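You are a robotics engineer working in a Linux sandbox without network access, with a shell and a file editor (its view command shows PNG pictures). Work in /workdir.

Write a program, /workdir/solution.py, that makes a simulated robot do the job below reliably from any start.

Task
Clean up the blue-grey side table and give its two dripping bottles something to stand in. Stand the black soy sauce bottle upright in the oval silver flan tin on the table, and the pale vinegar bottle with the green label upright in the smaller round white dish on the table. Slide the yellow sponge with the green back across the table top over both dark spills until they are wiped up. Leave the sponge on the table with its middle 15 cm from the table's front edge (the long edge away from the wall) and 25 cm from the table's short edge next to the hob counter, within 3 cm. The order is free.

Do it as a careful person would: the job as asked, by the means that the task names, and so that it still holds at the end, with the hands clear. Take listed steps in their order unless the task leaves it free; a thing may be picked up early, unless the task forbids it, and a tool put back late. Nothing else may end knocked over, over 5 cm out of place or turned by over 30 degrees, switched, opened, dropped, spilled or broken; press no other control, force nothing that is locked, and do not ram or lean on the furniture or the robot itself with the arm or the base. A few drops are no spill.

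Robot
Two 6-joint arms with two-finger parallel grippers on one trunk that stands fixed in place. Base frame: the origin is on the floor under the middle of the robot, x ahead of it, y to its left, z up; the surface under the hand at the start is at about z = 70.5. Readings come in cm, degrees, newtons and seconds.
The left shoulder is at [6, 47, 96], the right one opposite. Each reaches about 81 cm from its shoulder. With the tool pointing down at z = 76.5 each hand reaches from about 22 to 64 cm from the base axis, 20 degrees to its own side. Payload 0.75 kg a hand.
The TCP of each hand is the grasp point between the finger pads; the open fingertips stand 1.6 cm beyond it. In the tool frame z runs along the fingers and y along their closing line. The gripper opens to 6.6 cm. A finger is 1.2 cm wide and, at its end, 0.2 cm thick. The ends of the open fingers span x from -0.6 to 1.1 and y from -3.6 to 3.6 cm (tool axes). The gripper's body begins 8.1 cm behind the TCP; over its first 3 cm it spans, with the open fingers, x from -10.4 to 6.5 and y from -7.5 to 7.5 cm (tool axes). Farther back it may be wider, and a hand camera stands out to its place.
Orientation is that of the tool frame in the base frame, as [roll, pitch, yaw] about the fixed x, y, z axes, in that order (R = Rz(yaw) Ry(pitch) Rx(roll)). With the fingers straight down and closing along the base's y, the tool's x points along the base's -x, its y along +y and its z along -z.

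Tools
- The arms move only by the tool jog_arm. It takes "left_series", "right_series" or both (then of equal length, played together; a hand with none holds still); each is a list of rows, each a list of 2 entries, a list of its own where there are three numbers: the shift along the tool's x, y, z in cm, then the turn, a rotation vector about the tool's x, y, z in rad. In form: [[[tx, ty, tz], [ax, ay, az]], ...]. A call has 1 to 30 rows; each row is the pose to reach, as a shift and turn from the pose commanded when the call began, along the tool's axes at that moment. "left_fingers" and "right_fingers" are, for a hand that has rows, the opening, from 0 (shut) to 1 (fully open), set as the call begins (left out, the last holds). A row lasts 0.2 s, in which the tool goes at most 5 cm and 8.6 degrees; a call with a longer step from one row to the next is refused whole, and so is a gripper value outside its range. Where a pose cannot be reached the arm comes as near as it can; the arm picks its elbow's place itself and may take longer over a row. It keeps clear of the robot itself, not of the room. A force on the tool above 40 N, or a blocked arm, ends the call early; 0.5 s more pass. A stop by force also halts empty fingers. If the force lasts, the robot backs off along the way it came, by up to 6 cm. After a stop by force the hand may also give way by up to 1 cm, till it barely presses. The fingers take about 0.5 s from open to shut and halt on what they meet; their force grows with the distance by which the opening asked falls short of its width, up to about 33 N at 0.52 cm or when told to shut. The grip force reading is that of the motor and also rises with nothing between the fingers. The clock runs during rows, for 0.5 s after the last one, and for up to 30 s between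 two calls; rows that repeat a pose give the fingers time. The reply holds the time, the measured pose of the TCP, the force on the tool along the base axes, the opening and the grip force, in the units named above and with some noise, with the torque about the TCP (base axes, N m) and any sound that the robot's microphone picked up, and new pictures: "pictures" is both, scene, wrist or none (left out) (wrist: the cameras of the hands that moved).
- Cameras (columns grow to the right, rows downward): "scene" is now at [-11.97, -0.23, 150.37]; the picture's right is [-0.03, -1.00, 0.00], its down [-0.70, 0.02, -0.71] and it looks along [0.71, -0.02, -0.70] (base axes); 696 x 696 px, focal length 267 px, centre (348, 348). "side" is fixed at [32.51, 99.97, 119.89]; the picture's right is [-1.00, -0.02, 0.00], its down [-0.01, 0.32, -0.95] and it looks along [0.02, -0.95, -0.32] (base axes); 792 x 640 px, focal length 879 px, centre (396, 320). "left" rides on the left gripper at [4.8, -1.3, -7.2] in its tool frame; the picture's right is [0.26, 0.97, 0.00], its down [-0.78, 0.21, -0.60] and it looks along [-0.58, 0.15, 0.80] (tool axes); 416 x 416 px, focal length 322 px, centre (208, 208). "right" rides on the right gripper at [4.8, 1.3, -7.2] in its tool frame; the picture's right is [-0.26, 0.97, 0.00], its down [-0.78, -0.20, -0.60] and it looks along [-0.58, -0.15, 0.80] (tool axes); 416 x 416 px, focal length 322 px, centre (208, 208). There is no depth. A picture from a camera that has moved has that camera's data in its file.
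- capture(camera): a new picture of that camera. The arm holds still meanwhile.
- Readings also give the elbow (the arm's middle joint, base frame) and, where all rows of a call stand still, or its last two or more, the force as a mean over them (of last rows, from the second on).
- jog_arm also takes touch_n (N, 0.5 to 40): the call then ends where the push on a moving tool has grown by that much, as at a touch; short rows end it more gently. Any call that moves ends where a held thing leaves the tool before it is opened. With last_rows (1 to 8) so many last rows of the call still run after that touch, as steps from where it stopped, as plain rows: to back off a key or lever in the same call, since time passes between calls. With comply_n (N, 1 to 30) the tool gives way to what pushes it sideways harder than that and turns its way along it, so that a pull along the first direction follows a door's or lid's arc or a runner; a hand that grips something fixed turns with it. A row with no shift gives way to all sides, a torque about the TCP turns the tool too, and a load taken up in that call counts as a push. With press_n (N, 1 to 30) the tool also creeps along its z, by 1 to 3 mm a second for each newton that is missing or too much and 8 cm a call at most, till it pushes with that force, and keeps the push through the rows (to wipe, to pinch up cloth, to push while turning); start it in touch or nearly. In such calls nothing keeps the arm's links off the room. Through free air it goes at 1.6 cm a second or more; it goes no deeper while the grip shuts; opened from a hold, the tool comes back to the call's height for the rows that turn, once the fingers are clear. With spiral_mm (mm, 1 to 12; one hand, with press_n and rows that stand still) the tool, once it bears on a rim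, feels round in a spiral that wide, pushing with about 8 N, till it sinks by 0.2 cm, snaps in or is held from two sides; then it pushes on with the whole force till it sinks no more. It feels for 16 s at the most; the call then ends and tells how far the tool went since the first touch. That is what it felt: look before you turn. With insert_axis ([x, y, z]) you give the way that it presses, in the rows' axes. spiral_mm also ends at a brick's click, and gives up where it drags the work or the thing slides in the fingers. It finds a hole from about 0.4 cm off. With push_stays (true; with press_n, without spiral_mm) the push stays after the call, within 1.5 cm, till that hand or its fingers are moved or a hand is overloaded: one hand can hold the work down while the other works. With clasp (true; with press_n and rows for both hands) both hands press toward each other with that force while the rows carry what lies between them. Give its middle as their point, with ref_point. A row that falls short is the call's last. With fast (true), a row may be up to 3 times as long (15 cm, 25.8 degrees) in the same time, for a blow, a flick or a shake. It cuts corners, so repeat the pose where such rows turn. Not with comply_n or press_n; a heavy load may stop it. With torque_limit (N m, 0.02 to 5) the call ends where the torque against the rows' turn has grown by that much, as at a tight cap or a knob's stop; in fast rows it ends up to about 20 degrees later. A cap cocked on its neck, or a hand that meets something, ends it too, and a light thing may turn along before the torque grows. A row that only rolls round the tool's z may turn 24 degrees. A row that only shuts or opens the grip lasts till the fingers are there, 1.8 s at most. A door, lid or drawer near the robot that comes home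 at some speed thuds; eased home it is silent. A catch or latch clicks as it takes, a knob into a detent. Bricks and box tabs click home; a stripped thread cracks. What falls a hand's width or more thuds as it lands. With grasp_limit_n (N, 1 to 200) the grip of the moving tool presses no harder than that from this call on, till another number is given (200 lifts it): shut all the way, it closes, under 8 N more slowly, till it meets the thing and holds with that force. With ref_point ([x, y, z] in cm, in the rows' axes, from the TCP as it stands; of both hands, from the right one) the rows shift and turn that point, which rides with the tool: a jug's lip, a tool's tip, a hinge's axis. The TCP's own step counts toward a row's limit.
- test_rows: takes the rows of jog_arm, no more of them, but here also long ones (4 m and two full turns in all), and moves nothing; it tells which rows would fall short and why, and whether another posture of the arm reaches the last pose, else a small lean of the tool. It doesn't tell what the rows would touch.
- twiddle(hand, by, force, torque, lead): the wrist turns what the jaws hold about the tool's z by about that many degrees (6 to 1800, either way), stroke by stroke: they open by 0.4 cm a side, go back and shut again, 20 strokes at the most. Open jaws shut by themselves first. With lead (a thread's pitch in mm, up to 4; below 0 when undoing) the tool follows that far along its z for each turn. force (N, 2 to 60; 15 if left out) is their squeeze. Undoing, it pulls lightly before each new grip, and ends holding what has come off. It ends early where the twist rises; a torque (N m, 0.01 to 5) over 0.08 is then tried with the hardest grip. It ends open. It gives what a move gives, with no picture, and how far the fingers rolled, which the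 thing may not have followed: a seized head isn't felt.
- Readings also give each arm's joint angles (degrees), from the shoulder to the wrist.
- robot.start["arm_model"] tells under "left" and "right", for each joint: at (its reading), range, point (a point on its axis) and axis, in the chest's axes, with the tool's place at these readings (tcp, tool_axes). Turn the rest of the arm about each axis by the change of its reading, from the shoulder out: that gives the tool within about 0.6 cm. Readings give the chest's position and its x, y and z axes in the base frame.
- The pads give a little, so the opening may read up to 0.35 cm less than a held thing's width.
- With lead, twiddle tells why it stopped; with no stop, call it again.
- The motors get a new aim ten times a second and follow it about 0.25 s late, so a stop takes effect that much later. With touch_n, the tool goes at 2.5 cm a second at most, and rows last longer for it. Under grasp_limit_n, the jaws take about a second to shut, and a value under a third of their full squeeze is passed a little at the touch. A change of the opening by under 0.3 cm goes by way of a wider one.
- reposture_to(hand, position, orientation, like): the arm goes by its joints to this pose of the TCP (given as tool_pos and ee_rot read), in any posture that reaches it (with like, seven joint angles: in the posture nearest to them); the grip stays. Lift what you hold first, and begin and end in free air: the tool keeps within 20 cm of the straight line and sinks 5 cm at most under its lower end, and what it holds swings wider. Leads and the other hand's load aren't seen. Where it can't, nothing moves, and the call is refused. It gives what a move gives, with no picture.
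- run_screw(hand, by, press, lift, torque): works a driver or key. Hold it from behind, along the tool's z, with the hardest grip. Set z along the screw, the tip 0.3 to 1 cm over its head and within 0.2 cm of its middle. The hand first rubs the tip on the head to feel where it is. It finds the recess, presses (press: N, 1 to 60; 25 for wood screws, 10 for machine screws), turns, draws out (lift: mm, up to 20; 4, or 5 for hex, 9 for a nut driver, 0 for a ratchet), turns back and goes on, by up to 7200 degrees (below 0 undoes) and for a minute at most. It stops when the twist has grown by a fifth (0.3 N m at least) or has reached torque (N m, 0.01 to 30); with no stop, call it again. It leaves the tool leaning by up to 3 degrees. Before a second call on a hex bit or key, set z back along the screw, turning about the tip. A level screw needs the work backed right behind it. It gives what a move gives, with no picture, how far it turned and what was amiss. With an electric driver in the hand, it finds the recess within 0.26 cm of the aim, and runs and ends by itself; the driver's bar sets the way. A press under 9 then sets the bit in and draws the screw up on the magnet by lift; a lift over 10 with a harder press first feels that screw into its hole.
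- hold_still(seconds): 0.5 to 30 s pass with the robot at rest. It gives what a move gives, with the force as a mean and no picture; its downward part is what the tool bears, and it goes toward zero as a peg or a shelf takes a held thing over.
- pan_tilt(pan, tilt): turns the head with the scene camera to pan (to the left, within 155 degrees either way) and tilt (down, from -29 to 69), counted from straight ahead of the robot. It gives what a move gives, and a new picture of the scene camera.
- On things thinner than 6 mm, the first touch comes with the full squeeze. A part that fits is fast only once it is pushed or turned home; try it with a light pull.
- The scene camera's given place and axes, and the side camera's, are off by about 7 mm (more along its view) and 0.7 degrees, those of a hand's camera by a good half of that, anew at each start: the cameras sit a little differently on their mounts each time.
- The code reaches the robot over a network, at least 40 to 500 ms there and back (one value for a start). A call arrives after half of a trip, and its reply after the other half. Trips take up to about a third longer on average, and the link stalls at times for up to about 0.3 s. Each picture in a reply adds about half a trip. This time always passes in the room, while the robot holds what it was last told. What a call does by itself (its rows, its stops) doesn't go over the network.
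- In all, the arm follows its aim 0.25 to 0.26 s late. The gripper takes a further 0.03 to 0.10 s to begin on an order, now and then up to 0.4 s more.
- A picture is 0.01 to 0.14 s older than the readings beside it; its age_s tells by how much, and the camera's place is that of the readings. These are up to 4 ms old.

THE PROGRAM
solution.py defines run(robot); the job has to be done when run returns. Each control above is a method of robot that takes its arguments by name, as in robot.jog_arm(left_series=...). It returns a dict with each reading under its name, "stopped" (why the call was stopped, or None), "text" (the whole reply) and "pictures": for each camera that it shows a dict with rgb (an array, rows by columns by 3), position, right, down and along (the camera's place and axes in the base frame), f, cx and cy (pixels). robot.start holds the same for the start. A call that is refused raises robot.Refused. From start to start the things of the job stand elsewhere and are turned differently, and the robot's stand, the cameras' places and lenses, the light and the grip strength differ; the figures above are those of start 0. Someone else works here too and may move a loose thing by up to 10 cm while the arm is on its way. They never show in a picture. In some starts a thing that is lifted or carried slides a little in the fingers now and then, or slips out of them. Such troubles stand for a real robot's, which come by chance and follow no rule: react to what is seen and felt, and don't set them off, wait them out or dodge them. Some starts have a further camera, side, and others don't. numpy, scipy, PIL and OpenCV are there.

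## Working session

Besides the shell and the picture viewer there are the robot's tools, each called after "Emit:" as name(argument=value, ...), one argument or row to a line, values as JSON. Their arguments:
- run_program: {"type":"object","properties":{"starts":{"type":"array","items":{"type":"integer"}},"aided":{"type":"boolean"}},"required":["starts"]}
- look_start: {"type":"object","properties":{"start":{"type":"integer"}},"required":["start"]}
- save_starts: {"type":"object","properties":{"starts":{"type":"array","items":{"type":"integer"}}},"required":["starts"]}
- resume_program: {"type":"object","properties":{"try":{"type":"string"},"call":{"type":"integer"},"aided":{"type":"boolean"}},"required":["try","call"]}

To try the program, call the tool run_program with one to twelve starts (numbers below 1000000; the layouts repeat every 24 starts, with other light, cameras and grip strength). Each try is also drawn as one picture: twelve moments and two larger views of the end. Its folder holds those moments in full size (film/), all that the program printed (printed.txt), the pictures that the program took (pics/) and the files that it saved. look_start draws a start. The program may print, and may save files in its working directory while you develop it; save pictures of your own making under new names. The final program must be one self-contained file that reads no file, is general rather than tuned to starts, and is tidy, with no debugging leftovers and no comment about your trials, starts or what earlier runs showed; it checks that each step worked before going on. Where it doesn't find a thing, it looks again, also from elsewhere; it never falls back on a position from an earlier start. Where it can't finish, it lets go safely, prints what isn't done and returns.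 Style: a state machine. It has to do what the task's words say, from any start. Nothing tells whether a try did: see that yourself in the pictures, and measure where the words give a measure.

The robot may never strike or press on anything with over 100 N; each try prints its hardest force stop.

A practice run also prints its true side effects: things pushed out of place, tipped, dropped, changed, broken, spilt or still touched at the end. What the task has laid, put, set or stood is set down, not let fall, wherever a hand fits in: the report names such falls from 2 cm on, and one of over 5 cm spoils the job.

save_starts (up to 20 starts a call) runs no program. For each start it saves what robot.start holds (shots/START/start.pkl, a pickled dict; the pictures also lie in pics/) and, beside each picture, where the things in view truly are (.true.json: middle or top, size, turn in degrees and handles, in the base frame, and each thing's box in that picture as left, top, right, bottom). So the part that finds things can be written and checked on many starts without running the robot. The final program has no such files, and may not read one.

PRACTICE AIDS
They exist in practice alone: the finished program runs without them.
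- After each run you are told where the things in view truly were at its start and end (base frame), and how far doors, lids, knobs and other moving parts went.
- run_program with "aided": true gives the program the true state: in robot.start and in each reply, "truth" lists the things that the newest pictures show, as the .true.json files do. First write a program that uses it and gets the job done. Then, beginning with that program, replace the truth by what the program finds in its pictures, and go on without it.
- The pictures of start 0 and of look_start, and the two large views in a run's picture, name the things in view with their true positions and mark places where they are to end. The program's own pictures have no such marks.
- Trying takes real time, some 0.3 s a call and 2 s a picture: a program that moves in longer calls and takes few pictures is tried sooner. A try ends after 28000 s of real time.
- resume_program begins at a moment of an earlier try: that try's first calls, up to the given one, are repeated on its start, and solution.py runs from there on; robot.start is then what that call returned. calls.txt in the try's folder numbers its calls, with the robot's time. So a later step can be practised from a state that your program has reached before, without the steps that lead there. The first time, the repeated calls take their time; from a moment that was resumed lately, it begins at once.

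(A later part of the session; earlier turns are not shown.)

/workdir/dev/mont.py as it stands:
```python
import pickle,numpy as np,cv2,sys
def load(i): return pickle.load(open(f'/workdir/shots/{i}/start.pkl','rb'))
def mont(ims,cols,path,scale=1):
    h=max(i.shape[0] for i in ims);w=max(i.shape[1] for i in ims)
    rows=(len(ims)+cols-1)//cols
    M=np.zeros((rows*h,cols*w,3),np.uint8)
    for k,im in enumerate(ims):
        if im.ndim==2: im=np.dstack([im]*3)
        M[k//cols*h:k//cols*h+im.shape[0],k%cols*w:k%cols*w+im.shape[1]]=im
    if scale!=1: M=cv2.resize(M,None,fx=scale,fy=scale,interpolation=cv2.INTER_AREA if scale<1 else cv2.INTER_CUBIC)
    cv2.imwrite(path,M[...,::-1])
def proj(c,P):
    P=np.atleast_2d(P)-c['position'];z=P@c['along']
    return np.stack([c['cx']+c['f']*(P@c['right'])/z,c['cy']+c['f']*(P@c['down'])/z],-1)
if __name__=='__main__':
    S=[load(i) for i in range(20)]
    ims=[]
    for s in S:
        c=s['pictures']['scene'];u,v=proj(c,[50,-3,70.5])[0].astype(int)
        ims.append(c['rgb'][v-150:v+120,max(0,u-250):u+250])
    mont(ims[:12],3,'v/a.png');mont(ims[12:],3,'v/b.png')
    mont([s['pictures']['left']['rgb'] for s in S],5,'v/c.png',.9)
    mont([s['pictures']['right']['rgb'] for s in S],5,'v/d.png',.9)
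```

```bash
cd /workdir && cat parts/50_hand.py parts/60_plan.py
```

```text
class HandCamera:
    """A hand's camera. The open fingers in its picture show how it sits on the hand."""

    def __init__(self, robot, arm):
        self.robot, self.arm = robot, arm
        picture = robot.start["pictures"][arm.name]
        self.white = View(picture).white
        self.given_mount = arm.reading.inverse() @ View.given_camera(picture)
        self.mount, self.support = self.given_mount, 0.65
        self.calibrate(picture)

    def calibrate(self, picture):
        view, moves = View(picture, self.given_mount, self.white), freedom([0.3] * 3, [0.3] * 3)
        guesses = [Pose(depth * self.given_mount.rot[:, 2]) for depth in (-0.7, 0, 0.7)]
        fit = best_fit(fit_outline(view, finger_outline, pose, moves, 35, (10, 6, 3, 2), slack=2) for pose in guesses)
        if fit.support > self.support:
            self.mount, self.support = fit.pose.inverse() @ self.given_mount, fit.support

    def look(self, shrink=1):
        """A new view, and the mask of the fingers in it."""
        picture = self.robot.capture(camera=self.arm.name)["pictures"][self.arm.name]
        self.arm.reading = View.given_camera(picture) @ self.given_mount.inverse()
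        if self.support < 0.85 and self.arm.width > FULL_OPENING - 0.1:
            self.calibrate(picture)
        picture = {"rgb": cv2.resize(picture["rgb"], None, None, 1 / shrink, 1 / shrink, cv2.INTER_AREA),
                   **{key: picture[key] / shrink for key in ("f", "cx", "cy")}}
        view = View(picture, self.arm.pose @ self.mount, self.white)
        finger = np.vstack([box(0.7, 0.25, [1.75]) + [0.5, 0.15, 0], box(2.2, 1.9, [-4.5]) + [0.5, 1.8, 0]])
        fingers = [self.arm.pose.world((finger + [0, self.arm.width / 2, 0]) * [1, side, 1]) for side in (-1, 1)]
        return view, grow(view.cover(*fingers), 4 // shrink)

    def sight(self, view, hidden, outline, known, guesses, moves):
        """Learn where the hand truly is from a thing whose place the scene camera has given.

        Tell whether the thing's outline shows plainly; if not, the first guess serves for the next look.
        """
        if not guesses:
            return False
        fit = best_fit(fit_outline(view, outline, pose, moves, 0, (20, 12, 7, 4, 3), hidden, 2) for pose in guesses)
        plain = fit.support > 0.6 and fit.seen > 0.5
        pose = known @ (fit.pose if plain else guesses[0]).inverse() @ self.arm.pose
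        change = self.arm.pose.inverse() @ pose
        if norm(change.pos) > 7 or norm(turn_vector(change.rot)) > 18:
            raise Setback("the thing is no longer where it was")
        self.arm.pose = pose
        return plain

    def cap_freedom(self, shift):
        """A cap's outline shows its place and how it leans sideways."""
        outward = turn(self.arm.bearing(self.arm.pose.pos) * UP)[:, 0]
        return np.vstack([freedom([shift] * 3), [0, 0, 0, *(4 * outward)]])

    def sight_cap(self, bottle):
        view, hidden = self.look()
        cap, eye = bottle @ Pose(CAP_LEVEL * UP), view.camera.pos
        patches = [view.rays(pixels.mean(0)) * view.focal * (CAP_AREA / len(pixels)) ** 0.5
                   for pixels in blobs(view.colour("red"), 250)]
        patches.sort(key=lambda patch: norm(eye + patch - cap.pos))
        guesses = [Pose(eye + (norm(cap.pos - eye) + beyond) * unit(patch), cap.rot)
                   for patch in patches[:1] for beyond in (0, -1.5, 1.5, -3, 3)]
        return self.sight(view, hidden, partial(cap_outline, 0), cap, guesses, self.cap_freedom(1.5))

    def sight_sponge(self, sponge):
        def overlap(pose):
            pad = pose.world(box(SPONGE_LENGTH / 2, SPONGE_WIDTH / 2, [SPONGE_PAD_LEVEL, SPONGE_HEIGHT]))
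            return np.sum(green[view.cover(pad) & ~hidden] - 0.5)

        view, hidden = self.look()
        green = view.colour("greenish")
        places = [Pose(point, sponge.rot) for point in top_down_grid(sponge, 5, 5, 1).reshape(-1, 3)]
        guesses = [pose for pose in sorted(places, key=overlap, reverse=True)[:4] if overlap(pose) > 0]
        moves = freedom([1.5, 1.5, 0.3], [3, 3, 5], self.arm.pose.pos - sponge.pos)
        plain = self.sight(view, hidden, sponge_outline, sponge, guesses, moves)
        self.arm.error = Pose(self.arm.error.pos)
        return plain

    def sponge_under_fingers(self):
        view, hidden = self.look()
        core = np.vstack([ellipse(2, 2, z, 12) for z in (0, -2)])
        under = view.cover(self.arm.pose.world(FINGER_END) + core) & ~hidden
        return under.any() and (view.colour("greenish") | view.colour("yellowish"))[under].mean() > 0.6

    def held_cap(self, expected):
        """Where the held cap is in the tool frame."""
        view, _ = self.look()
        fit = fit_outline(view, partial(cap_outline, 0), self.arm.pose @ expected, self.cap_freedom(0.5),
                          45, (16, 10, 6, 3), slack=3)
        if fit.support < 0.45 or fit.seen < 0.5:
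            raise Setback("the hand's camera does not show the cap between the fingers")
        return self.arm.pose.local(fit.pose.pos)


# ---------------------------------------------------------------- planning

Plan = namedtuple("Plan", "thing arm pitch goal")

MARGINS = (2.5, 1.3, 0.2)
CARRY_HEIGHT, NECK_LEVEL, NECK_WIDTH = 4.5, 20.3, 2.5
LOOKOUT, LOOKOUT_PITCH = Pose(np.array([1.2, 0.0, -14.0])), 60
STAND_OFF = Pose(np.array([2.4, 0.0, -8.6]))
SPONGE_IN_VIEW = np.array([-3.5, 0.0, 10.0])
# The turning points of the strokes over a spill: outward from the shoulder, and across.
STROKES = ((2.4, 4.5), (2.4, -4.5), (0.8, 4.5), (-0.8, -4.5), (-2.4, 4.5), (-2.4, -4.5), (0.0, 4.5))
TACK_SLOPE, TACK_LENGTH = 1.5, 4.0


def first(options):
    return next(filter(None, options), None)


def facing(arm, point):
    return Pose(point, turn(arm.bearing(point) * UP))


def along(points, spacing=2.0):
    """Points closely spaced along a path."""
    return np.vstack([np.linspace(a, b, int(norm(b - a) / spacing) + 2) for a, b in zip(points, points[1:])])


def find_route(table, start, goal, clearance, margin, leg=lambda start, end: [end]):
    """The points on the table through which a thing gets round the others to a goal, or None."""
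    @lru_cache(None)
    def free(x, y):
        return clearance(np.array([x, y, TABLE_Z])) > needed

    if clearance(goal) < 0:
        return None
    needed = min(margin, max(clearance(start), 0) - 0.8, clearance(goal) - 0.8)
    for stops in [[goal]] + [[via, goal] for via in table.spots([start, goal], 4)[:70]]:
        route = [point for a, b in zip([start] + stops, stops) for point in leg(a, b)]
        if all(free(round(x), round(y)) for x, y, _ in along([start] + route)):
            return route
    return None


def neck_grasp(arm, bottle, pitch):
    neck = bottle.world(NECK_LEVEL * UP)
    return Pose(neck, hand_rotation(arm.bearing(neck), pitch)) @ Pose(-PAD)


def bottle_route(table, plan, goal, margin):
    def clearance(point):
        bottle = Pose(point + CARRY_HEIGHT * UP)
        hand = neck_grasp(plan.arm, bottle, plan.pitch)
        if not plan.arm.reaches(hand, -3):
            return -np.inf
        return table.clearance(np.vstack([plan.arm.balls(hand, NECK_WIDTH), posts_of(plan.thing, bottle)]), plan.thing)

    return find_route(table, at_height(table.things[plan.thing].pos, TABLE_Z), goal, clearance, margin)


class Sliding:
    """The ways in which the sponge can be slid from where it lies, under two spread fingertips."""

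    def __init__(self, table, plan):
        self.table, self.arm, self.pitch = table, plan.arm, plan.pitch
        self.start = table.things["sponge"].pos
        self.turned = facing(self.arm, self.start).inverse() @ table.things["sponge"]
        chord = 1 / np.max(np.abs(self.turned.rot[1, :2]) / [SPONGE_LENGTH, SPONGE_WIDTH])
        self.spread = float(np.clip(chord - 3.2, 3.4, 5.0))

    def sponge(self, point):
        return facing(self.arm, point) @ self.turned

    def hand(self, point, tool_point=FINGER_END):
        """The steepest hand in easy reach that has a point of its frame on the back of the sponge."""
        back, lever = point + SPONGE_HEIGHT * UP, tool_point + HAND_LENGTH * UP
        span = back - self.arm.shoulder
        pitch = lean_of(unit(span)) - 90 + corner_angle(norm(span), norm(lever), EASY_REACH) - heading(lever[[2, 0]])
        return Pose(back, hand_rotation(self.arm.bearing(back), np.clip(pitch, 32, self.pitch))) @ Pose(-tool_point)

    def clearance(self, point):
        hand = self.hand(point)
        if self.table.inset(point) < 4.5 or not self.arm.reaches(hand, -3):
            return -np.inf
        sponge = posts_of("sponge", self.sponge(point)) - [0, 0, SPONGE_HEIGHT / 2, 0]
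        return self.table.clearance(np.vstack([self.arm.balls(hand, self.spread), sponge]), "sponge")

    def tacks(self, start, end):
        """A zigzag that stays near the fingertips' line; pushed square to it, the sponge could roll over."""
        frame = facing(self.arm, (start + end) / 2)
        outward, across, _ = (end - start) @ frame.rot
        excess = max(abs(outward) - abs(across) / TACK_SLOPE, 0) / 2
        tack = frame.rot @ [np.copysign(excess, outward), -np.copysign(excess * TACK_SLOPE, across), 0]
        count = int(norm(tack) / TACK_LENGTH + 0.6)
        return [start + ((k + 0.5) * (end - start) + side * tack) / count for k in range(count) for side in (-0.5, 0.5)] + [end]

    def route(self, goal, margin):
        return find_route(self.table, self.start, goal, self.clearance, margin, self.tacks)

    def wiping(self, spill, margin):
        """The route to a spill and to and fro over all of it, or None. Strokes are cut short where room lacks."""
        frame, strokes = facing(self.arm, spill.mean(0)), []
        for outward, across in STROKES:
            points = (frame.world([a * outward, b * across, 0]) for a in (1, 0.5, 0) for b in np.linspace(1, -0.2, 9))
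            strokes += islice((point for point in points if self.clearance(point) > margin), 1)
        if len(strokes) < 4 or norm(spill[:, None] - along(strokes, 0.5)).min(1).max() > SPONGE_WIDTH / 2 - 0.3:
            return None
        route = self.route(strokes[0], margin)
        return route and route + strokes[1:]


class Planner:
    """Finds steps that are in reach, keep a margin from everything else and stay in the scene camera's view."""

    def __init__(self, arms, view, margin):
        self.arms, self.view, self.margin = arms, view, margin

    def allows(self, table, plan, poses):
        return (all(plan.arm.reaches(pose, self.margin - MARGINS[0]) for pose in poses)
                and all(table.clearance(plan.arm.balls(pose), plan.thing) > self.margin for pose in poses))

    def step(self, table, name, goal):
        return self.sponge_step(table) if name == "sponge" else self.bottle_step(table, name, goal)

    def first_step(self, table, jobs):
        """The first step of an order in which all the jobs can be done."""
        for job in jobs:
            plan, rest = self.step(table, job, table.goal(job)), [other for other in jobs if other != job]
            if plan and (not rest or self.first_step(table.imagine(job, plan.goal), rest)):
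                return plan
        return None

    def room_making_step(self, table, jobs):
        """Moving a bottle to a free spot, after which all the jobs can be done."""
        moves = [(norm(spot - table.things[name].pos), name, spot) for name in jobs if name in VESSEL_OF
                 for spot in table.free_spots(name, table.things[name].pos, 8)[:20]]
        for _, name, spot in sorted(moves, key=lambda move: move[0]):
            plan = self.bottle_step(table, name, spot)
            if plan and self.first_step(table.imagine(name, spot), jobs):
                return plan
        return None

    def bottle_step(self, table, name, goal):
        def awkwardness(plan):
            hands = (neck_grasp(plan.arm, Pose(point + CARRY_HEIGHT * UP), plan.pitch) for point in (bottle.pos, goal))
            stretch = max(map(plan.arm.stretch, hands))
            return max(stretch - EASY_REACH, 0) + stretch / 50 + abs(plan.pitch - 45) / 15

        bottle = table.things[name]
        plans = [Plan(name, arm, pitch, goal) for arm, pitch in product(self.arms, (55, 48, 40, 32, 25, 18, 10))]
        for plan in sorted(plans, key=awkwardness):
            grasp, release = (neck_grasp(plan.arm, pose, plan.pitch) for pose in (bottle, Pose(goal)))
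            lifted, hover = grasp.shifted(CARRY_HEIGHT * UP), release.shifted(CARRY_HEIGHT * UP)
            if (self.allows(table, plan, [hover, lifted, grasp @ STAND_OFF, grasp, release])
                    and self.in_sight(table, plan, hover) and bottle_route(table, plan, goal, self.margin)):
                return plan
        return None

    def in_sight(self, table, plan, hover):
        """Whether the scene camera sees enough of a bottle held over its vessel, and of the rim."""
        name, arm, _, goal = plan
        if not table.seat_at(goal) or self.margin == MARGINS[-1]:
            return True
        view, vessel, balls = self.view, VESSEL_OF[name], arm.balls(hover, NECK_WIDTH)
        bottle = Pose(goal + CARRY_HEIGHT * UP)
        hidden = view.cover_balls(balls[:, :3], balls[:, 3]) | table.screened(view, name, goal)
        _, bottle_seen = trace(view, partial(bottle_outline, name), bottle, hidden)
        hidden |= table.imagine(name, bottle.pos).covered(view, name)
        _, rim_seen = trace(view, partial(vessel_outline, vessel), table.things[vessel], hidden)
        return bottle_seen > 0.5 and rim_seen > 0.3

    def sponge_step(self, table):
        arm = min(self.arms, key=lambda arm: norm(table.mark - arm.shoulder))
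        for pitch in (90, 75, 60, 45):
            plan = Plan("sponge", arm, pitch, table.mark)
            sliding = Sliding(table, plan)
            if (self.allows(table, plan, [sliding.hand(sliding.start), sliding.hand(sliding.start, SPONGE_IN_VIEW)])
                    and all(sliding.wiping(spill, self.margin) for spill in table.spills)
                    and sliding.route(table.mark, self.margin)):
                return plan
        return None


def next_step(table, arms, view, jobs):
    """The next step of the order with the widest margin that lets all the jobs be done, else one of them."""
    planners = [Planner(arms, view, margin) for margin in MARGINS]
    for planner in planners:
        plan = planner.first_step(table, jobs)
        if not plan and planner is not planners[0]:
            plan = planner.room_making_step(table, jobs)
        if plan:
            return first(wider.step(table, plan.thing, plan.goal) for wider in planners)
    return first(next_step(table, arms, view, [job]) for job in jobs) if len(jobs) > 1 else None


def uncovering_step(table, arms, view, name):
    """Moving a bottle well aside, since what is missing may stand behind it."""
    place = table.things[name].pos
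    spots = [spot for spot in table.free_spots(name, place, 4) if abs(spot[1] - place[1]) > 9 and spot[0] < place[0] + 4]
    return first(Planner(arms, view, MARGINS[1]).bottle_step(table, name, spot) for spot in spots[:12])
```

```bash
cd /workdir && cat parts/70_job.py
```

```text
# ---------------------------------------------------------------- the state machine

TRIES_PER_THING, TRIES_PER_HOLD, WIPING_ROUNDS, SETBACK_LIMIT = 7, 3, 4, 20
SEARCH_PANS = (0, 12, -12)
BOTTLE_WEIGHT, SPONGE_PRESS = 4.5, 1.1


class State(Enum):
    LOOK = auto()
    FIND_TABLE = auto()
    SEARCH = auto()
    CHOOSE = auto()
    PRESS_SPONGE = auto()
    WIPE = auto()
    PLACE_SPONGE = auto()
    TAKE_BOTTLE = auto()
    CARRY_BOTTLE = auto()
    STAND_BOTTLE = auto()
    RECOVER = auto()
    LET_GO = auto()
    DONE = auto()


class Job:
    """Each state is a method that checks its own outcome and returns the next state."""

    def __init__(self, robot):
        self.robot = robot
        self.arms = [Arm(robot, name) for name in HANDS]
        self.cameras = {arm: HandCamera(robot, arm) for arm in self.arms}
        self.table = self.view = self.plan = None
        self.hold = None  # the held bottle's pose in the tool frame
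        self.setbacks_in_hold = 0
        self.searched = False
        self.tries = Counter()

    def run(self):
        state, setbacks = State.LOOK, 0
        while state is not State.DONE:
            try:
                state = getattr(self, state.name.lower())()
            except (Setback, self.robot.Refused) as setback:
                print(f"{state.name}: {setback}")
                setbacks += 1
                if self.hold is not None:
                    self.setbacks_in_hold += 1
                    state = State.RECOVER if self.setbacks_in_hold < 2 * TRIES_PER_HOLD else State.LET_GO
                else:
                    state = State.DONE if state is State.LOOK and setbacks > SETBACK_LIMIT else State.LOOK
        self.report()

    def report(self):
        if self.table is None:
            print("Not done: the table was not found, so nothing was handled.")
            return
        undone = [f"the {bottle} bottle is not seen upright in the {vessel}"
                  for bottle, vessel in VESSEL_OF.items() if not self.table.placed(bottle)]
        undone += ["the spills are not both seen wiped up"] * (not self.table.spills_wiped())
        undone += ["the sponge is not seen at its place"] * (not self.table.sponge_at_mark())
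        print(f"Not done: {'; '.join(undone)}." if undone else "The job is done.")

    # ---- looking and choosing

    def scene(self):
        """Take a new view with the scene camera and return the mask of the robot in it."""
        self.view = View(self.robot.capture(camera="scene")["pictures"]["scene"])
        return robot_mask(self.view, self.arms)

    def look(self):
        for arm in self.arms:
            arm.park()
        hidden = self.scene()
        if self.table is None:
            pose = locate_table(self.view, hidden)
            if pose is None:
                return State.FIND_TABLE
            self.table = Table(pose)
        self.table.find_clutter(self.view)
        self.table.survey(self.view, hidden)
        return State.SEARCH if self.table.missing() and not self.searched else State.CHOOSE

    def find_table(self):
        if self.tries[State.FIND_TABLE] == len(SEARCH_PANS):
            return State.DONE
        self.tries[State.FIND_TABLE] += 1
        self.robot.pan_tilt(pan=SEARCH_PANS[self.tries[State.FIND_TABLE] - 1], tilt=52)
        return State.LOOK

    def search(self):
        """Look from elsewhere, with the hands' cameras, for what the scene camera does not show."""
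        self.searched = True
        for arm in reversed(self.arms):
            for inward in (55, 25):
                if set(self.table.missing()) - {"spill"}:
                    arm.move(arm.raised(inward, 36))
                    self.table.add_missing(*self.cameras[arm].look(shrink=2))
            arm.park()
        return State.LOOK if self.table.missing() else State.CHOOSE

    def choose(self):
        table = self.table
        jobs = [job for job in table.jobs() if job in table.things and self.tries[job] < TRIES_PER_THING]
        if "sponge" in jobs and table.sponge_at_mark() and not self.wiping_due():
            jobs.remove("sponge")
        self.plan = next_step(table, self.arms, self.view, [job for job in jobs if table.goal(job) is not None])
        if self.plan is None and table.missing():
            self.plan = first(uncovering_step(table, self.arms, self.view, job)
                              for job in jobs if job in VESSEL_OF and self.tries[job] < 2)
        if self.plan is None:
            return State.DONE
        self.tries[self.plan.thing] += 1
        self.searched = False
        return State.PRESS_SPONGE if self.plan.thing == "sponge" else State.TAKE_BOTTLE

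    def approach(self, pose):
        """Move the hand toward its thing, and check that everything has stayed where it was."""
        self.plan.arm.move(pose)
        before, hidden = dict(self.table.things), self.scene()
        self.table.survey(self.view, hidden)
        now = self.table.things
        moved = [name for name in now.keys() & before.keys() if norm(now[name].pos - before[name].pos) > 1.5]
        if moved:
            raise Setback(f"no longer where it was: {', '.join(moved)}")
        self.table.things = before

    def get_in_sight(self, viewpoint, sight):
        for _ in range(3):
            self.approach(viewpoint)
            if sight(self.table.things[self.plan.thing]):
                return
        raise Setback("the hand's camera does not show the thing where it was")

    # ---- the sponge

    def wiping_due(self):
        return bool(self.table.spills) and self.tries[State.WIPE] < WIPING_ROUNDS

    def press_sponge(self):
        """Set the spread fingertips on the sponge's back."""
        arm, sliding = self.plan.arm, Sliding(self.table, self.plan)
        viewpoint = sliding.hand(sliding.start, SPONGE_IN_VIEW)
        self.approach(arm.above(viewpoint))
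        self.get_in_sight(viewpoint, self.cameras[arm].sight_sponge)
        arm.grip(sliding.spread / FULL_OPENING)
        arm.settle(sliding.hand(sliding.start).shifted(1.2 * UP), 0.3)
        self.slide(sliding, [sliding.start])
        return State.WIPE if self.wiping_due() else State.PLACE_SPONGE

    def slide(self, sliding, route):
        if route is None:
            raise Setback("there is no room to slide the sponge")
        self.plan.arm.move(*(sliding.hand(point).shifted(-SPONGE_PRESS * UP) for point in route), pace=1.3, free=False)
        self.table.things["sponge"] = sliding.sponge(route[-1])
        if not self.cameras[self.plan.arm].sponge_under_fingers():
            raise Setback("the sponge is not under the fingertips")

    def slide_to(self, *goals):
        """Slide the sponge to the first of the goals that it can get to."""
        sliding = Sliding(self.table, self.plan)
        self.slide(sliding, first(sliding.route(goal, margin) for goal in goals for margin in MARGINS))

    def wipe(self):
        """Wipe over the spills, then slide the sponge aside and see whether they are gone."""
        table = self.table
        for spill in sorted(table.spills, key=lambda spill: -norm(spill.mean(0) - table.mark)):
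            sliding = Sliding(table, self.plan)
            self.slide(sliding, first(sliding.wiping(spill, margin) for margin in MARGINS))
        self.tries[State.WIPE] += 1
        self.slide_to(table.pose.world(MARK + [2.5, 5, 0]), table.mark)
        hidden = self.scene()
        table.inspect_spills(self.view, hidden)
        return State.WIPE if self.wiping_due() else State.PLACE_SPONGE

    def place_sponge(self):
        arm, mark = self.plan.arm, self.table.mark
        self.slide_to(mark)
        lag = mark - at_height(arm.pose.world(FINGER_END), TABLE_Z)
        if norm(lag) > 0.4:
            self.slide_to(mark + lag)
        arm.move(arm.pose.shifted(4 * UP), pace=0.8)
        return State.LOOK

    # ---- the bottles

    def holding(self):
        return self.plan.arm.squeeze > 4 and self.plan.arm.width > 1.5

    def check_hold(self):
        if not self.holding():
            raise Setback(f"the {self.plan.thing} bottle is not in the fingers")

    def take_bottle(self):
        arm, bottle = self.plan.arm, self.table.things[self.plan.thing]
        camera, neck, grasp = self.cameras[arm], bottle.world(NECK_LEVEL * UP), neck_grasp(arm, bottle, self.plan.pitch)
        self.approach(arm.above(neck_grasp(arm, bottle, LOOKOUT_PITCH) @ LOOKOUT))
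        camera.sight_cap(bottle)
        self.get_in_sight(grasp @ STAND_OFF, camera.sight_cap)
        hand = arm.straightened(grasp, neck)
        arm.move(hand @ Pose(-5.5 * UP), hand, pace=1.2)
        if not camera.sight_cap(bottle):
            raise Setback("the hand's camera does not show the cap between the fingers")
        arm.settle(arm.straightened(grasp, neck), 0.25)
        self.hold, self.setbacks_in_hold = arm.pose.inverse() @ bottle, 0
        arm.grip(0)
        self.check_hold()
        self.measure_hold()
        arm.pose = arm.pose.shifted((bottle.pos - arm.pose.world(self.hold.pos)) * UP)
        arm.load = BOTTLE_WEIGHT
        self.lift()
        return State.CARRY_BOTTLE

    def foot_height(self):
        return self.plan.arm.pose.world(self.hold.pos)[2] - TABLE_Z

    def lift(self):
        arm = self.plan.arm
        arm.settle(arm.pose.shifted((CARRY_HEIGHT - self.foot_height()) * UP), 0.5)

    def measure_hold(self):
        """Follow any slide of the bottle in the fingers."""
        cap = self.hold @ Pose(CAP_LEVEL * UP)
        self.hold = self.hold.shifted(self.cameras[self.plan.arm].held_cap(cap) - cap.pos)

    def watch_bottle(self):
        """Look at the held bottle and the table; tell whether the scene camera sees the bottle."""
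        arm, name = self.plan.arm, self.plan.thing
        self.check_hold()
        self.measure_hold()
        hidden, guess, cap = self.scene(), arm.pose @ self.hold, CAP_LEVEL * UP
        mask = hidden | self.table.screened(self.view, name, guess.pos)
        fits = (fit_outline(self.view, partial(bottle_outline, name), guess, freedom([shift, shift, 0], [5, 5, 0], cap),
                            search, (4, 3, 2, 2), mask) for shift, search in ((0.5, 10), (3, 22)))
        fit = first(fit for fit in fits if fit.seen > 0.3 and fit.support > 0.65)
        if fit:
            arm.pose = arm.pose.shifted(at_height(fit.pose.world(cap) - guess.world(cap), 0))
            self.hold = arm.pose.inverse() @ fit.pose
        self.table.things[name] = arm.pose @ self.hold
        self.table.survey(self.view, hidden, name)
        return fit is not None

    def upright_at(self, foot):
        """The hand's pose that has the held bottle upright with its foot at a point."""
        return self.plan.arm.straightened(Pose(foot) @ self.hold.inverse(), foot)

    def carry_to(self, goal):
        route = first(bottle_route(self.table, self.plan, goal, margin) for margin in (4, *MARGINS))
        if route:
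            self.plan.arm.move(*(self.upright_at(point + CARRY_HEIGHT * UP) for point in route), pace=1.5)
        return bool(route)

    def carry_bottle(self):
        """Carry the bottle until it is seen upright over the middle of its vessel, or to its free spot."""
        table, name, goal = self.table, self.plan.thing, self.plan.goal
        if not table.seat_at(goal):
            self.watch_bottle()
            self.put_bottle_aside(goal)
            return State.LOOK
        for attempt in range(8):
            seen = self.watch_bottle() or attempt > 3
            bottle = table.things[name]
            if table.goal(name) is not None:
                goal = table.goal(name)
                over = norm((bottle.pos - goal)[:2]) < 0.5 and lean_of(bottle.rot[:, 2]) < 2.5
                if seen and over and table.rim_seen[VESSEL_OF[name]]:
                    return State.STAND_BOTTLE
            if not self.carry_to(goal):
                raise Setback("there is no way to the vessel")
        raise Setback("the bottle is not seen over its vessel")

    def stand_bottle(self):
        arm, name = self.plan.arm, self.plan.thing
        vessel, goal = VESSELS[VESSEL_OF[name]], self.table.goal(name)
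        hand = self.upright_at(goal + (vessel.height + 0.4) * UP)
        arm.settle(hand, 0.2)
        arm.lower(hand, vessel.height + 0.4 - vessel.seat)
        self.measure_hold()
        if self.foot_height() > (vessel.seat + vessel.height) / 2:
            raise Setback("the bottle does not go down into its vessel")
        self.release()
        return State.LOOK

    def put_bottle_aside(self, near):
        arm = self.plan.arm
        for spot in self.table.free_spots(self.plan.thing, near)[:30]:
            if self.carry_to(spot):
                hand = self.upright_at(spot + 1.5 * UP)
                arm.move(hand, pace=1.0, free=False)
                arm.lower(hand, 1.5)
                self.release()
                return
        raise Setback("no free spot is in reach")

    # ---- letting go

    def release(self):
        arm = self.plan.arm
        self.table.things[self.plan.thing], self.hold = arm.pose @ self.hold, None
        arm.grip(1)

    def recover(self):
        """Go on with a bottle that is still held; if that keeps failing, put it down and look afresh."""
        arm = self.plan.arm
        if not (arm.load and self.holding()):
            self.release()
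            return State.LOOK
        self.lift()
        if self.setbacks_in_hold < TRIES_PER_HOLD:
            return State.CARRY_BOTTLE
        bottle = self.table.things[self.plan.thing] = arm.pose @ self.hold
        self.put_bottle_aside(at_height(bottle.pos, TABLE_Z))
        return State.LOOK

    def let_go(self):
        """The last resort: set the held bottle down right where it is."""
        arm = self.plan.arm
        try:
            arm.lower(arm.pose, self.foot_height())
        finally:
            self.release()
        return State.LOOK


def run(robot):
    Job(robot).run()
```

```bash
cd /workdir && sed -n 262,340p parts/30_table.py; cat dev/ed.py dev/build.sh dev/t9.py dev/t22.py dev/sb.sh; ls dev runs | head -100
```

```text
    def find_bottle(self, view, name, hidden):
        fits = []
        for guess in [*self.bottle_guesses(view), *filter(None, [self.things.get(name)])]:
            seat = self.seat_at(guess.pos)
            pose = Pose(at_height(guess.pos, TABLE_Z + seat), guess.rot)
            mask = hidden | self.screened(view, name, pose.pos)
            moves = freedom([2, 2, 0], [4, 4, 0] if seat else [1, 1, 0], CAP_LEVEL * UP)
            pose = fit_outline(view, partial(capped_bottle_outline, name), pose, moves, 0, (6, 4, 2, 2), mask).pose
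            body = fit_outline(view, partial(bottle_outline, name), pose, freedom([0.05] * 3), 0, (2,), mask)
            fits.append(body._replace(pose=pose))
        if name in self.things:
            hidden = hidden | self.screened(view, name, self.things[name].pos)
        self.record(name, best_fit(fits), view, partial(bottle_outline, name), hidden)

    def placements(self, view, outline, hidden, yaws):
        """The likeliest poses on the table of a thing whose outline lies at one height."""
        edges = outline(100 * UP)
        points = np.vstack([edge.points for edge in edges])
        inward = np.vstack([unit(np.cross(UP, np.gradient(edge.points, axis=0))) for edge in edges])
        inward *= -np.sign(np.sum(inward * points, 1))[:, None]
        grid = self.grid + points[0, 2] * UP
        valid = (overhead(view, hidden, grid) == 0) * view.inside(view.project(grid))
        slope = np.stack(np.gradient(overhead(view, view.tones[edges[0].tone], grid)), -1)
        slope /= np.hypot(norm(slope), edges[0].contrast / 2)[..., None]
        evidence = np.pad(np.insert(slope, 2, -0.5, -1) * valid[..., None], ((16, 16), (16, 16), (0, 0)))
        scores = np.zeros((len(yaws), *valid.shape))
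        for score, yaw in zip(scores, yaws):
            cells = np.round(points @ turn(-yaw * UP) / CELL).astype(int) + 16
            for (i, j, _), normal in zip(cells, inward @ turn(-yaw * UP)):
                score += evidence[i:i + len(score), j:j + len(score[0])] @ (normal + UP) / len(points)
        poses = []
        while scores.max() > 0.02 and len(poses) < 4:
            k, i, j = np.unravel_index(scores.argmax(), scores.shape)
            poses.append(Pose(self.grid[i, j], self.pose.rot @ turn(yaws[k] * UP)))
            scores[:, norm(self.grid - self.grid[i, j]) < 5] = 0
        return poses

    def find_sponge(self, view, hidden):
        guesses = self.placements(view, sponge_outline, hidden, range(0, 180, 10))
        moves = freedom([1, 1, 0], [0, 0, 10])
        fit = best_fit(fit_outline(view, sponge_outline, pose, moves, hidden=hidden)
                       for pose in guesses if top_looks("green", view, "sponge", pose, hidden))
        self.record("sponge", fit, view, sponge_outline, hidden)

    def vessel_options(self, view, name, hidden, held):
        """The places where a vessel may be, each with a score; the fit is None for 'nowhere'."""
        outline = partial(vessel_outline, name)
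        moves = freedom([1, 1, 0], [0, 0, 10 * (name == "tin")])
        standing = [bottle for bottle in VESSEL_OF if bottle != held and bottle in self.things]
        options = [(0.0, None)]
        guesses = self.placements(view, outline, hidden, range(0, 180, 15) if name == "tin" else [0])
        if name in self.things:
            guesses.append(self.things[name])
            seen = trace(view, outline, self.things[name], hidden)[1]
            if seen < 0.25 or any(self.holds(name, bottle) for bottle in standing):
                options.append((0.01, Fit(self.things[name], 0.0, 0.0)))
        for guess in guesses:
            fit = fit_outline(view, outline, guess, moves, hidden=hidden)
            inside = [bottle for bottle in standing if self.near_last_place(bottle, fit.pose, 5.8)]
            possible = all(VESSEL_OF[bottle] == name and fit.seen > 0.35 for bottle in inside) and self.believable(name, fit)
            if possible and fit.support > 0.7 and fit.seen > 0.2 and top_looks("beige", view, name, fit.pose, hidden):
                options.append((fit.seen * (fit.support - 0.6) + 0.05 * self.near_last_place(name, fit.pose, 0.5), fit))
        return options

    def find_vessels(self, view, hidden, held):
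        pairs = product(*(self.vessel_options(view, name, hidden, held) for name in VESSELS))
        apart = [(a + b, (tin, dish)) for (a, tin), (b, dish) in pairs
                 if tin is None or dish is None or norm(tin.pose.pos - dish.pose.pos) > 6.5]
        for name, fit in zip(VESSELS, max(apart, key=lambda pair: pair[0])[1]):
            if fit is None:
                self.things.pop(name, None)
            elif fit.seen >= self.rim_seen[name] or not self.near_last_place(name, fit.pose, 0.5):
                self.things[name], self.rim_seen[name] = fit.pose, fit.seen

    def find_spills(self, view, hidden):
        def blueness(patch):
            return np.median(sample(view.rgb, view.project(patch))[:, 2])

        for patch in sorted(stains(view, self.pose, hidden), key=blueness):
import glob
def sub(a,b):
    hits=[p for p in glob.glob('/workdir/parts/*.py') if a in open(p).read()]
    assert len(hits)==1,(a,hits);s=open(hits[0]).read();assert s.count(a)==1,(a,s.count(a));open(hits[0],'w').write(s.replace(a,b))
cat /workdir/parts/*.py > /workdir/dev/sol.py
[ "$1" = dbg ] && cat /workdir/dev/sol.py /workdir/dev/dbg.py > /workdir/solution.py
[ "$1" = final ] && cp /workdir/dev/sol.py /workdir/solution.py
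true
from common import *
for i,s,T,pic,tv,hid in cases():
    v=View(pic);h=robot_mask(v,arms_of(s));h=grow(h&v.colour('black'),2);p=locate_table(v,h)
    if p is None: print(i,'no table');continue
    tb=Table(p);tb.find_clutter(v);tb.survey(v,h);d=tb.mark-T['table'].world(MARK)
    print(i,'miss',tb.missing(),[n for n in('caddy','spare bottle') if n not in tb.things],'off',{n:round(float(norm((q.pos-T[n].pos-d)[:2])),1) for n,q in tb.things.items() if n in T},[tb.pose.local(tb.things[n].pos)[:2].round(0).tolist() for n in('caddy','spare bottle') if n in tb.things],[round(float(np.median(sample(v.rgb,v.project(sp))[:,2])),2) for sp in tb.spills])
from common import *
import time
for i,s,T,pic,tv,hid in cases():
    e=np.array([float(sys.argv[1]) if len(sys.argv)>1 else 0,0,0])
    v=View(pic);tb=Table(T['table'].shifted(e));tb.things={n:T[n].shifted(e) for n in('soy','vinegar','tin','dish','sponge')}
    c=tb.pose.pos;tb.things['caddy']=Pose(c+[17,35,0]);tb.things['spare bottle']=Pose(c+[7,-30,0])
    tb.spills=[c+d+ellipse(3.6,3.6,0) for d in([-23,25,0],[-24,11,0])];A=arms_of(s)
    out=[f"{i}"];t0=time.time()
    for k in range(7):
        jobs=tb.jobs()
        if not jobs: break
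        p=next_step(tb,A,v,jobs)
        if not p: out.append('FAIL');break
        m=[m for m in MARGINS if Planner(A,v,m).step(tb,p.thing,p.goal)][:1]
        st=max(p.arm.stretch(neck_grasp(p.arm,Pose(q+4.5*UP),p.pitch)) for q in(p.goal,tb.things[p.thing].pos)) if p.thing!='sponge' else 0
        out.append(f"{p.thing[:3]} {p.arm.name[0]}{p.pitch} {st:.0f}"+('' if m==[2.5] else str(m))+('' if norm(p.goal-tb.goal(p.thing))<.1 else ' aside'))
        tb.things[p.thing]=Pose(p.goal,tb.things[p.thing].rot)
        if p.thing=='sponge': tb.wiped,tb.spills=tb.spills,[]
    print(*out,'%.1fs'%(time.time()-t0),sep=' | ')
for d in /workdir/runs/$1*; do echo "# $(basename $d)"; grep -E "^[A-Z_]+:|plan |!!|spills left|^Not done|^The job|Traceback|Error" $d/printed.txt | sed -E 's/^ +//; s/ \[[-0-9. ]+\]$//' | cut -c1-150 | awk '{if(!($0 in c))o[n++]=$0;c[$0]++}END{for(i=0;i<n;i++)print "  "o[i](c[o[i]]>1?" x"c[o[i]]:"")}'; done
dev:
__pycache__
build.sh
common.py
dbg.py
e1.py
e2.py
e3.py
e4.py
ed.py
exp2.py
exp3.py
exp4.py
exp_base.py
jfit.py
kin0.py
mock.py
mont.py
ov.py
parts_v1
sb.sh
sol.py
spy.py
t1.py
t10.py
t11.py
t12.py
t13.py
t14.py
t15.py
t16.py
t17.py
t18.py
t19.py
t2.py
t20.py
t21.py
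t22.py
t23.py
t24.py
t25.py
t26.py
t27.py
t28.py
t29.py
t3.py
t30.py
t31.py
t32.py
t33.py
t4.py
t5.py
t6.py
t7.py
t8.py
t9.py
tq.npy
tq.py
tq2.py
tr.py
tv.pkl
v1.py

runs:
002_start0
003_start12
004_start12
005_start0
005_start3
006_start0
006_start12
006_start14
006_start8
007_start26
007_start33
007_start34
007_start35
007_start36
007_start37
008_start25
008_start29
008_start33
008_start34
008_start36
008_start40
009_start28
009_start30
009_start31
009_start39
009_start41
009_start42
009_start43
009_start51
009_start56
009_start57
009_start60
009_start62
```

```bash
cd /workdir && cat dev/dbg.py dev/common.py dev/tq.py; ls runs/009*/ | head -30; cat dev/mock.py
```

```text
# ================= development only
import pickle as _pickle, time as _time, traceback as _tb
np.set_printoptions(precision=2,suppress=True,linewidth=250)
class Spy:
    def __init__(s,robot):
        s._r=robot;s.start=robot.start;s.Refused=robot.Refused;s.log=[('start',{},robot.start)];s.last=robot.start;s.notes=[]
    def __getattr__(s,name):
        def call(**k):
            r=getattr(s._r,name)(**k);s.log.append((name,k,r))
            if 'time_s' in r: s.last=r
            if 'out of reach' in r['text']: print('   !!',len(s.log)-1,[l[60:] for l in r['text'].split('\n') if 'out of reach' in l])
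            return r
        return call
def _pp(p): return (p.pos.copy(),p.rot.copy())
def run(robot):
    R=Spy(robot);t0=_time.time();G=globals()
    def wrapm(cls,name,after,before=None):
        f=getattr(cls,name)
        def g(self,*a,**k):
            if before: before(self,*a,**k)
            try: return f(self,*a,**k)
            finally: after(self,*a,**k)
        setattr(cls,name,g)
    def n(): return len(R.log)-1
    def mv(a,*p,**k): print('  ',n(),a.name[0],'t',R.last['time_s'],'at',a.pose.pos,'miss',a.pose.pos-p[-1].pos,turn_vector(a.pose.rot@p[-1].rot.T).round(1),'F',R.last[a.name+'_force'],'w',a.width,a.squeeze,'j',np.array(a.angles)[4:])
    wrapm(Arm,'move',mv)
    wrapm(Arm,'grip',lambda a,o:print('  ',n(),'grip',round(o,2),a.width,a.squeeze,a.pose.pos))
    def st(name):
        def before(j): print('==',name,n(),'t',R.last['time_s'],'real %.0f'%(_time.time()-t0))
        def after(j):
            if name=='choose' and j.plan: print('   plan',j.plan.thing,j.plan.arm.name,j.plan.pitch,j.plan.goal)
        wrapm(Job,name,after,before)
    for s in State:
        if s is not State.DONE: st(s.name.lower())
    def sv(t,view,hidden,held=None):
        print('  ',n(),'survey',*['%s %s%s'%(k,p.pos[:2].round(1),' z%.1f lean %.1f'%(p.pos[2]-TABLE_Z,lean_of(p.rot[:,2])) if k in VESSEL_OF else ' %.0f'%p.yaw if k in('sponge','tin') else '') for k,p in sorted(t.things.items())],{k:round(v,2) for k,v in t.rim_seen.items()},'mark',t.mark[:2].round(1),[(s.mean(0)[:2].round(1).tolist(),len(s)//16) for s in t.spills])
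        R.notes.append(('survey',n(),_pp(view.camera),_pp(t.pose),{k:_pp(p) for k,p in t.things.items()},list(t.spills),list(t.wiped),np.packbits(hidden),held))
    wrapm(Table,'survey',sv)
    wrapm(Table,'inspect_spills',lambda t,v,h:print('   spills left',len(t.spills),'film',[round(float(film_contrast(v,s)),2) for s in t.spills+t.wiped]))
    fo=G['fit_outline'];last=[]
    def spyfit(view,outline,*a,**k):
        f=fo(view,outline,*a,**k);who=[x.name for x in _tb.extract_stack(limit=6)]
        if 'survey' not in who and 'g' not in who[-2:] and {'sight','held_cap'}&set(who) or 'watch_bottle' in who and 'survey' not in who and 'g' not in who[who.index('watch_bottle'):]:
            print('  ',n(),'fit',who[-2],'%.2f %.2f'%f[1:],f.pose.pos,turn_vector(f.pose.rot@a[0].rot.T).round(1),'from',a[0].pos)
            R.notes.append(('fit',n(),_pp(view.camera),getattr(outline,'func',outline).__name__,getattr(outline,'args',()),_pp(f.pose)))
        return f
    G['fit_outline']=spyfit
    wrapm(HandCamera,'sight',lambda c,*a:print('      error',c.arm.error.pos,turn_vector(c.arm.error.rot).round(1),'mount %.2f'%c.support))
    wrapm(Job,'slide',lambda j,*a:print('      true sponge',[(o['centre'],o['top_z']) for o in R.last.get('truth') or [] if o['name']=='sponge']))
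    wrapm(Job,'measure_hold',lambda j:print('      cap in hand',j.hold.world(CAP_LEVEL*UP),'foot',j.plan.arm.pose.world(j.hold.pos)-TABLE_Z*UP))
    try: Job(R).run()
    finally:
        print(' '*2600)
        print('real %.0f cpu %.0f'%(_time.time()-t0,_time.process_time()))
        _pickle.dump(R.log,open('log.pkl','wb'));_pickle.dump(R.notes,open('notes.pkl','wb'))
import json,pickle,glob,sys
from sol import *
from mont import mont,load
np.set_printoptions(precision=2,suppress=True,linewidth=170)
NAMES={'soy sauce bottle':'soy','cane vinegar bottle':'vinegar','flan mould':'tin','dipping dish':'dish','sponge':'sponge','side table top':'table'}
def tpose(o):
    if 'top' in o: return Pose(np.array(o['top']))
    if 'corners' in o:
        c=np.array(o['corners'])[:,:2];e=max([c[1]-c[0],c[2]-c[1]],key=norm);yaw=heading(e)
    else: yaw=o.get('yaw',0)
    return Pose(at_height(o['centre'],70.5),turn(UP*yaw))
def truth(i):
    T={}
    for f in glob.glob(f'/workdir/shots/{i}/pics/*.true.json'):
        for o in json.load(open(f))['things']:
            if o['name'] in NAMES: T[NAMES[o['name']]]=tpose(o)
    return T
OUT={'soy':partial(capped_bottle_outline,'soy'),'vinegar':partial(capped_bottle_outline,'vinegar'),'tin':partial(vessel_outline,'tin'),'dish':partial(vessel_outline,'dish'),'sponge':sponge_outline,'table':table_outline}
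def world_outline(T,eye):
    return [Edge(e.tone,e.contrast,p.world(e.points),p.world(e.inner)) for n,p in T.items() for e in OUT[n](p.local(eye))]
def draw(view,items,k=3,crop=None,gain=90):
    im=cv2.resize(np.clip(view.rgb*gain,0,255).astype(np.uint8),None,fx=k,fy=k,interpolation=cv2.INTER_CUBIC)
    for o,p in items:
        for e in o(p.local(view.camera.pos)):
            for u,v in (view.project(p.world(e.points))+.5)*k:
                if abs(u)<1e4 and abs(v)<1e4: cv2.circle(im,(int(u),int(v)),1,(255,0,255),-1)
    if crop is not None:
        (u,v),a,b=((view.project(crop[0]))*k).astype(int),int(crop[1]*k),int(crop[2]*k)
        im=im[max(0,v-b):v+b,max(0,u-a):u+a]
    return im
def true_view(pic,T,search=6,rot=1,cam=None,hidden=None,reaches=(4,3,2,2),slack=1,shift=.7):
    v=View(pic,cam);c=Pose(v.camera.pos)
    Tl={n:c.inverse()@p for n,p in T.items()}
    f=fit_outline(v,partial(world_outline,Tl),c,freedom([shift]*3,[rot]*3),search,reaches,hidden,slack)
    old=v.camera;v.camera=c@f.pose.inverse()@v.camera
    return v,f,v.camera.pos-old.pos,turn_vector(v.camera.rot@old.rot.T)
def tool(s,h): return Pose(np.array(s[h+'_tool_pos']),Rotation.from_euler('xyz',s[h+'_ee_rot'],degrees=True).as_matrix())
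def mount_of(s,h):
    pic=s['pictures'][h];v=View(pic);t=tool(s,h)
    f=fit_outline(v,finger_outline,t,freedom([.3]*3,[.3]*3),35,(10,6,3,2),slack=2)
    return f.pose.inverse()@v.camera,f
def fmask(v,tp):
    return v.cover(*[tp.world(np.array([[-.2,3.25,1.75],[1.2,3.25,1.75],[1.2,3.7,1.75],[-1.2,3.25,-4.5],[2.4,3.25,-4.5],[2.4,7,-4.5],[-1.2,7,-4.5]])*[1,s,1]) for s in(-1,1)])
def draw_table(v,tb,k=3,r=(220,95)):
    im=draw(v,[(OUT[n],p) for n,p in tb.things.items() if n in OUT]+[(table_outline,tb.pose)],k)
    for sp in tb.spills:
        for u,w in (v.project(sp[::3])+.5)*k: cv2.circle(im,(int(u),int(w)),0,(0,255,255),-1)
    for n in('caddy','spare bottle'):
        if n in tb.things:
            for u,w in (v.project(bodies_of(n,tb.things[n])[0])+.5)*k: cv2.circle(im,(int(u),int(w)),1,(255,255,0),-1)
    u,w=((v.project(tb.mark)+.5)*k).astype(int);cv2.drawMarker(im,(int(u),int(w)),(255,255,255),0,8)
    u,w=(v.project(tb.pose.pos-[6,0,0])*k).astype(int);return im[max(0,w-int(r[1]*k)):w+int(r[1]*k),max(0,u-int(r[0]*k)):u+int(r[0]*k)]
import types
def arms_of(s,r=None):
    A=[Arm(types.SimpleNamespace(start=s),h) for h in HANDS]
    if r is not None:
        for a in A: a.read(r)
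    return A
def cases():
    C=[Pose(*c) for c in pickle.load(open('/workdir/dev/tv.pkl','rb'))]
    for i in range(20):
        s=load(i);pic=s['pictures']['scene'];v=View(pic)
        yield i,s,truth(i),pic,View(pic,C[i]),grow(robot_mask(v,arms_of(s))&v.colour('black'),2)
from common import *
def torques(a,r):
    h=a.name;F=np.array(r[h+'_force']);M=np.array(r[h+'_torque']);p=a.reading;ax=turn(a.bearing(p.pos)*UP)[:,1]
    return np.array([(np.cross((p.pos-q)/100,F)+M)@ax for q in (a.shoulder,a.elbow(p),a.wrist(p))])
def rows(d):
    L=pickle.load(open(d+'/log.pkl','rb'));A={a.name:a for a in arms_of(L[0][2])}
    for i,(n,k,r) in enumerate(L):
        if n!='jog_arm': continue
        h='left' if 'left_series' in k else 'right';a=A[h];j0=a.joints(a.reading);a.read(r);j=a.joints(a.reading)
        yield i,a,r,j,(j-j0)[[1,2,4]],torques(a,r)
if __name__=='__main__':
  for i,a,r,j,dj,t in rows('/workdir/runs/'+sys.argv[1]):
    if int(sys.argv[2])<=i<=int(sys.argv[3]): print(i,a.name[0],'st %.1f'%a.stretch(a.reading),'lift %.0f fold %.0f'%(j[1],j[2]),'dj',dj.round(1),'tq',t.round(1),'F %.0f'%norm(np.array(r[a.name+'_force'])),'w',a.width,'STOP' if r['stopped'] else '')
runs/009_start28/:
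calls.txt
film
film.png
log.pkl
notes.pkl
pics
printed.txt
solution.py

runs/009_start30/:
calls.txt
film
film.png
log.pkl
notes.pkl
pics
printed.txt
solution.py

runs/009_start31/:
calls.txt
film
film.png
log.pkl
notes.pkl
pics
printed.txt
solution.py

from common import *
import sol,time
class Mock:
    class Refused(Exception): pass
    def __init__(m,i,stop_at=()):
        m.start=s=load(i);T=truth(i);m.c=c=T['table'].pos;m.table=T['table'];m.T={n:T[n] for n in('soy','vinegar','tin','dish','sponge')}
        m.T['caddy']=Pose(c+[17,35,0]);m.T['spare bottle']=Pose(c+[7,-30,0]);m.A={a.name:a for a in arms_of(s)}
        m.cmd={h:m.A[h].command for h in HANDS};m.p={h:m.A[h].reading for h in HANDS};m.w=dict.fromkeys(HANDS,6.6);m.held={};m.t=0;m.n=0;m.stop_at=stop_at;m.rub=0;m.room=9;m.reach=0;m.pics=0
    def reply(m,stopped=None):
        r=dict(m.start,stopped=stopped,time_s=round(m.t,1))
        for h in HANDS:
            r[h+'_tool_pos']=m.p[h].pos.round(2);r[h+'_ee_rot']=Rotation.from_matrix(m.p[h].rot).as_euler('xyz',degrees=True).round(1);r[h+'_width']=m.w[h];r[h+'_grip_force']=20*(h in m.held)
        return r
    def go(m,h,c):
        a=m.A[h];m.cmd[h]=c;a.load=4.5*(m.held.get(h,[0])[0] in VESSEL_OF);sg,fr=a.losses(c);sg=sg-a.extra_sag;fr=fr-a.extra_friction;j=a.joints(c)+sg;old=a.joints(m.p[h]);p=a.pose_at(j+np.clip(wrap(old-j,180),-fr,fr))
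        m.reach=max(m.reach,norm(a.wrist(c)-a.shoulder));S=m.T['sponge']
        if h in m.held:
            n,hold=m.held[h];q=p@hold;floor=70.5+sum(VESSELS[v].seat for v in VESSELS if norm((q.pos-m.T[v].pos)[:2])<2)
            if q.pos[2]<floor: p=p.shifted((floor-q.pos[2])*UP);m.rub+=n=='sponge'
            m.T[n]=p@hold
        elif p.world(FINGER_END)[2]<73.2 and norm(p.world(FINGER_END)-S.pos)<5: m.T['sponge']=S.shifted(at_height(p.world(FINGER_END)-m.p[h].world(FINGER_END),0));m.rub+=1
        m.p[h]=p;tb=Table(m.table);tb.things=m.T;n=m.job.plan.thing if m.job.plan else None
        m.room=min(m.room,tb.clearance(np.vstack([a.balls(p,m.w[h]),posts_of(n,m.T[n])]) if h in m.held and m.T[n].pos[2]>74.8 else a.balls(p,m.w[h]),n))
    def jog_arm(m,**k):
        h='left' if 'left_series' in k else 'right';o=m.cmd[h];m.n+=1;rows=k[h+'_series'];m.t+=.8+.2*len(rows);assert len(rows)<=30
        stop=m.n in m.stop_at
        if h+'_fingers' in k:
            m.w[h]=6.6*k[h+'_fingers']
            if m.w[h]>6 and h in m.held:
                n=m.held.pop(h)[0];q=m.T[n]
                if q.pos[2]>72: print('DROP',n,q.pos)
                m.T[n]=Pose(at_height(q.pos,70.5),turn(q.yaw*UP))
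            elif m.w[h]<6:
                for n,z in(('soy',20.3),('vinegar',20.3)):
                    if norm(m.T[n].pos+z*UP-m.p[h].pos)<2.5: m.held[h]=(n,m.p[h].inverse()@(m.T[n] if z>5 else Pose(at_height(m.p[h].world(FINGER_END),70.5),m.T[n].rot)));m.w[h]=max(m.w[h],2.4)
        for t,r in rows[:len(rows)//2] if stop else rows:
            c=o@Pose(np.array(t),turn(np.degrees(r)));assert norm(c.pos-m.cmd[h].pos)<5 and norm(turn_vector(c.rot@m.cmd[h].rot.T))<8.6;m.go(h,c)
        return m.reply('force' if stop else None)
    def reposture_to(m,hand,position,orientation,like):
        m.go(hand,Pose(np.array(position),Rotation.from_euler('xyz',orientation,degrees=True).as_matrix()));return m.reply()
    def capture(m,camera): m.t+=.5;m.pics+=1;return m.start
def survey(t,view,hidden,held=None):
    t.things.update({n:p for n,p in M.T.items() if n!=held});t.rim_seen=dict.fromkeys(VESSELS,1.)
    if 'spill' in t.missing(): t.spills=[M.c+d+ellipse(3.25,3.75,0) for d in([-23,25,0],[-24,11,0])]
def inspect(t,v,h):
    if M.rub>100: t.wiped,t.spills=t.wiped+t.spills,[]
Table.survey=survey;Table.inspect_spills=inspect;sol.locate_table=lambda v,h:M.table
HandCamera.calibrate=HandCamera.sight_cap=HandCamera.sight_sponge=lambda *a:True
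HandCamera.sponge_under_fingers=lambda c:True;Table.find_clutter=lambda *a:None
HandCamera.held_cap=lambda c,e:M.p[c.arm.name].local(M.T[M.job.plan.thing].world(CAP_LEVEL*UP))
sol.fit_outline=lambda v,o,*a,**k:Fit(M.T[o.args[0]],1,1)
def trial(i,stop_at=(),jitter=0):
    global M
    M=Mock(i,stop_at)
    if jitter:
        tb=Table(M.table);tb.things=M.T;n=np.random.choice(['soy','vinegar','tin','dish','sponge'])
        for _ in range(100):
            q=M.T[n].shifted(turn(np.random.rand()*360*UP)[:,0]*np.random.uniform(5,10));b=posts_of(n,q);b[:,2]=70.5
            if tb.inset(q.pos)>4 and tb.clearance(b,n)>1: M.T[n]=q;print('  moved',n,q.pos[:2]-M.c[:2]);break
    M.job=Job(M);t0=time.time();M.job.run();print(i,stop_at,'sim %.0f calls %d room %.1f reach %.1f cpu %.1f'%(M.t,M.n,M.room,M.reach,time.time()-t0),{k:v for k,v in M.job.tries.items() if type(k) is str})
if __name__=='__main__':
    for i in range(20): trial(i,tuple(np.random.randint(3,70,2).tolist()) if 'stop' in sys.argv else (),'jit' in sys.argv)
```

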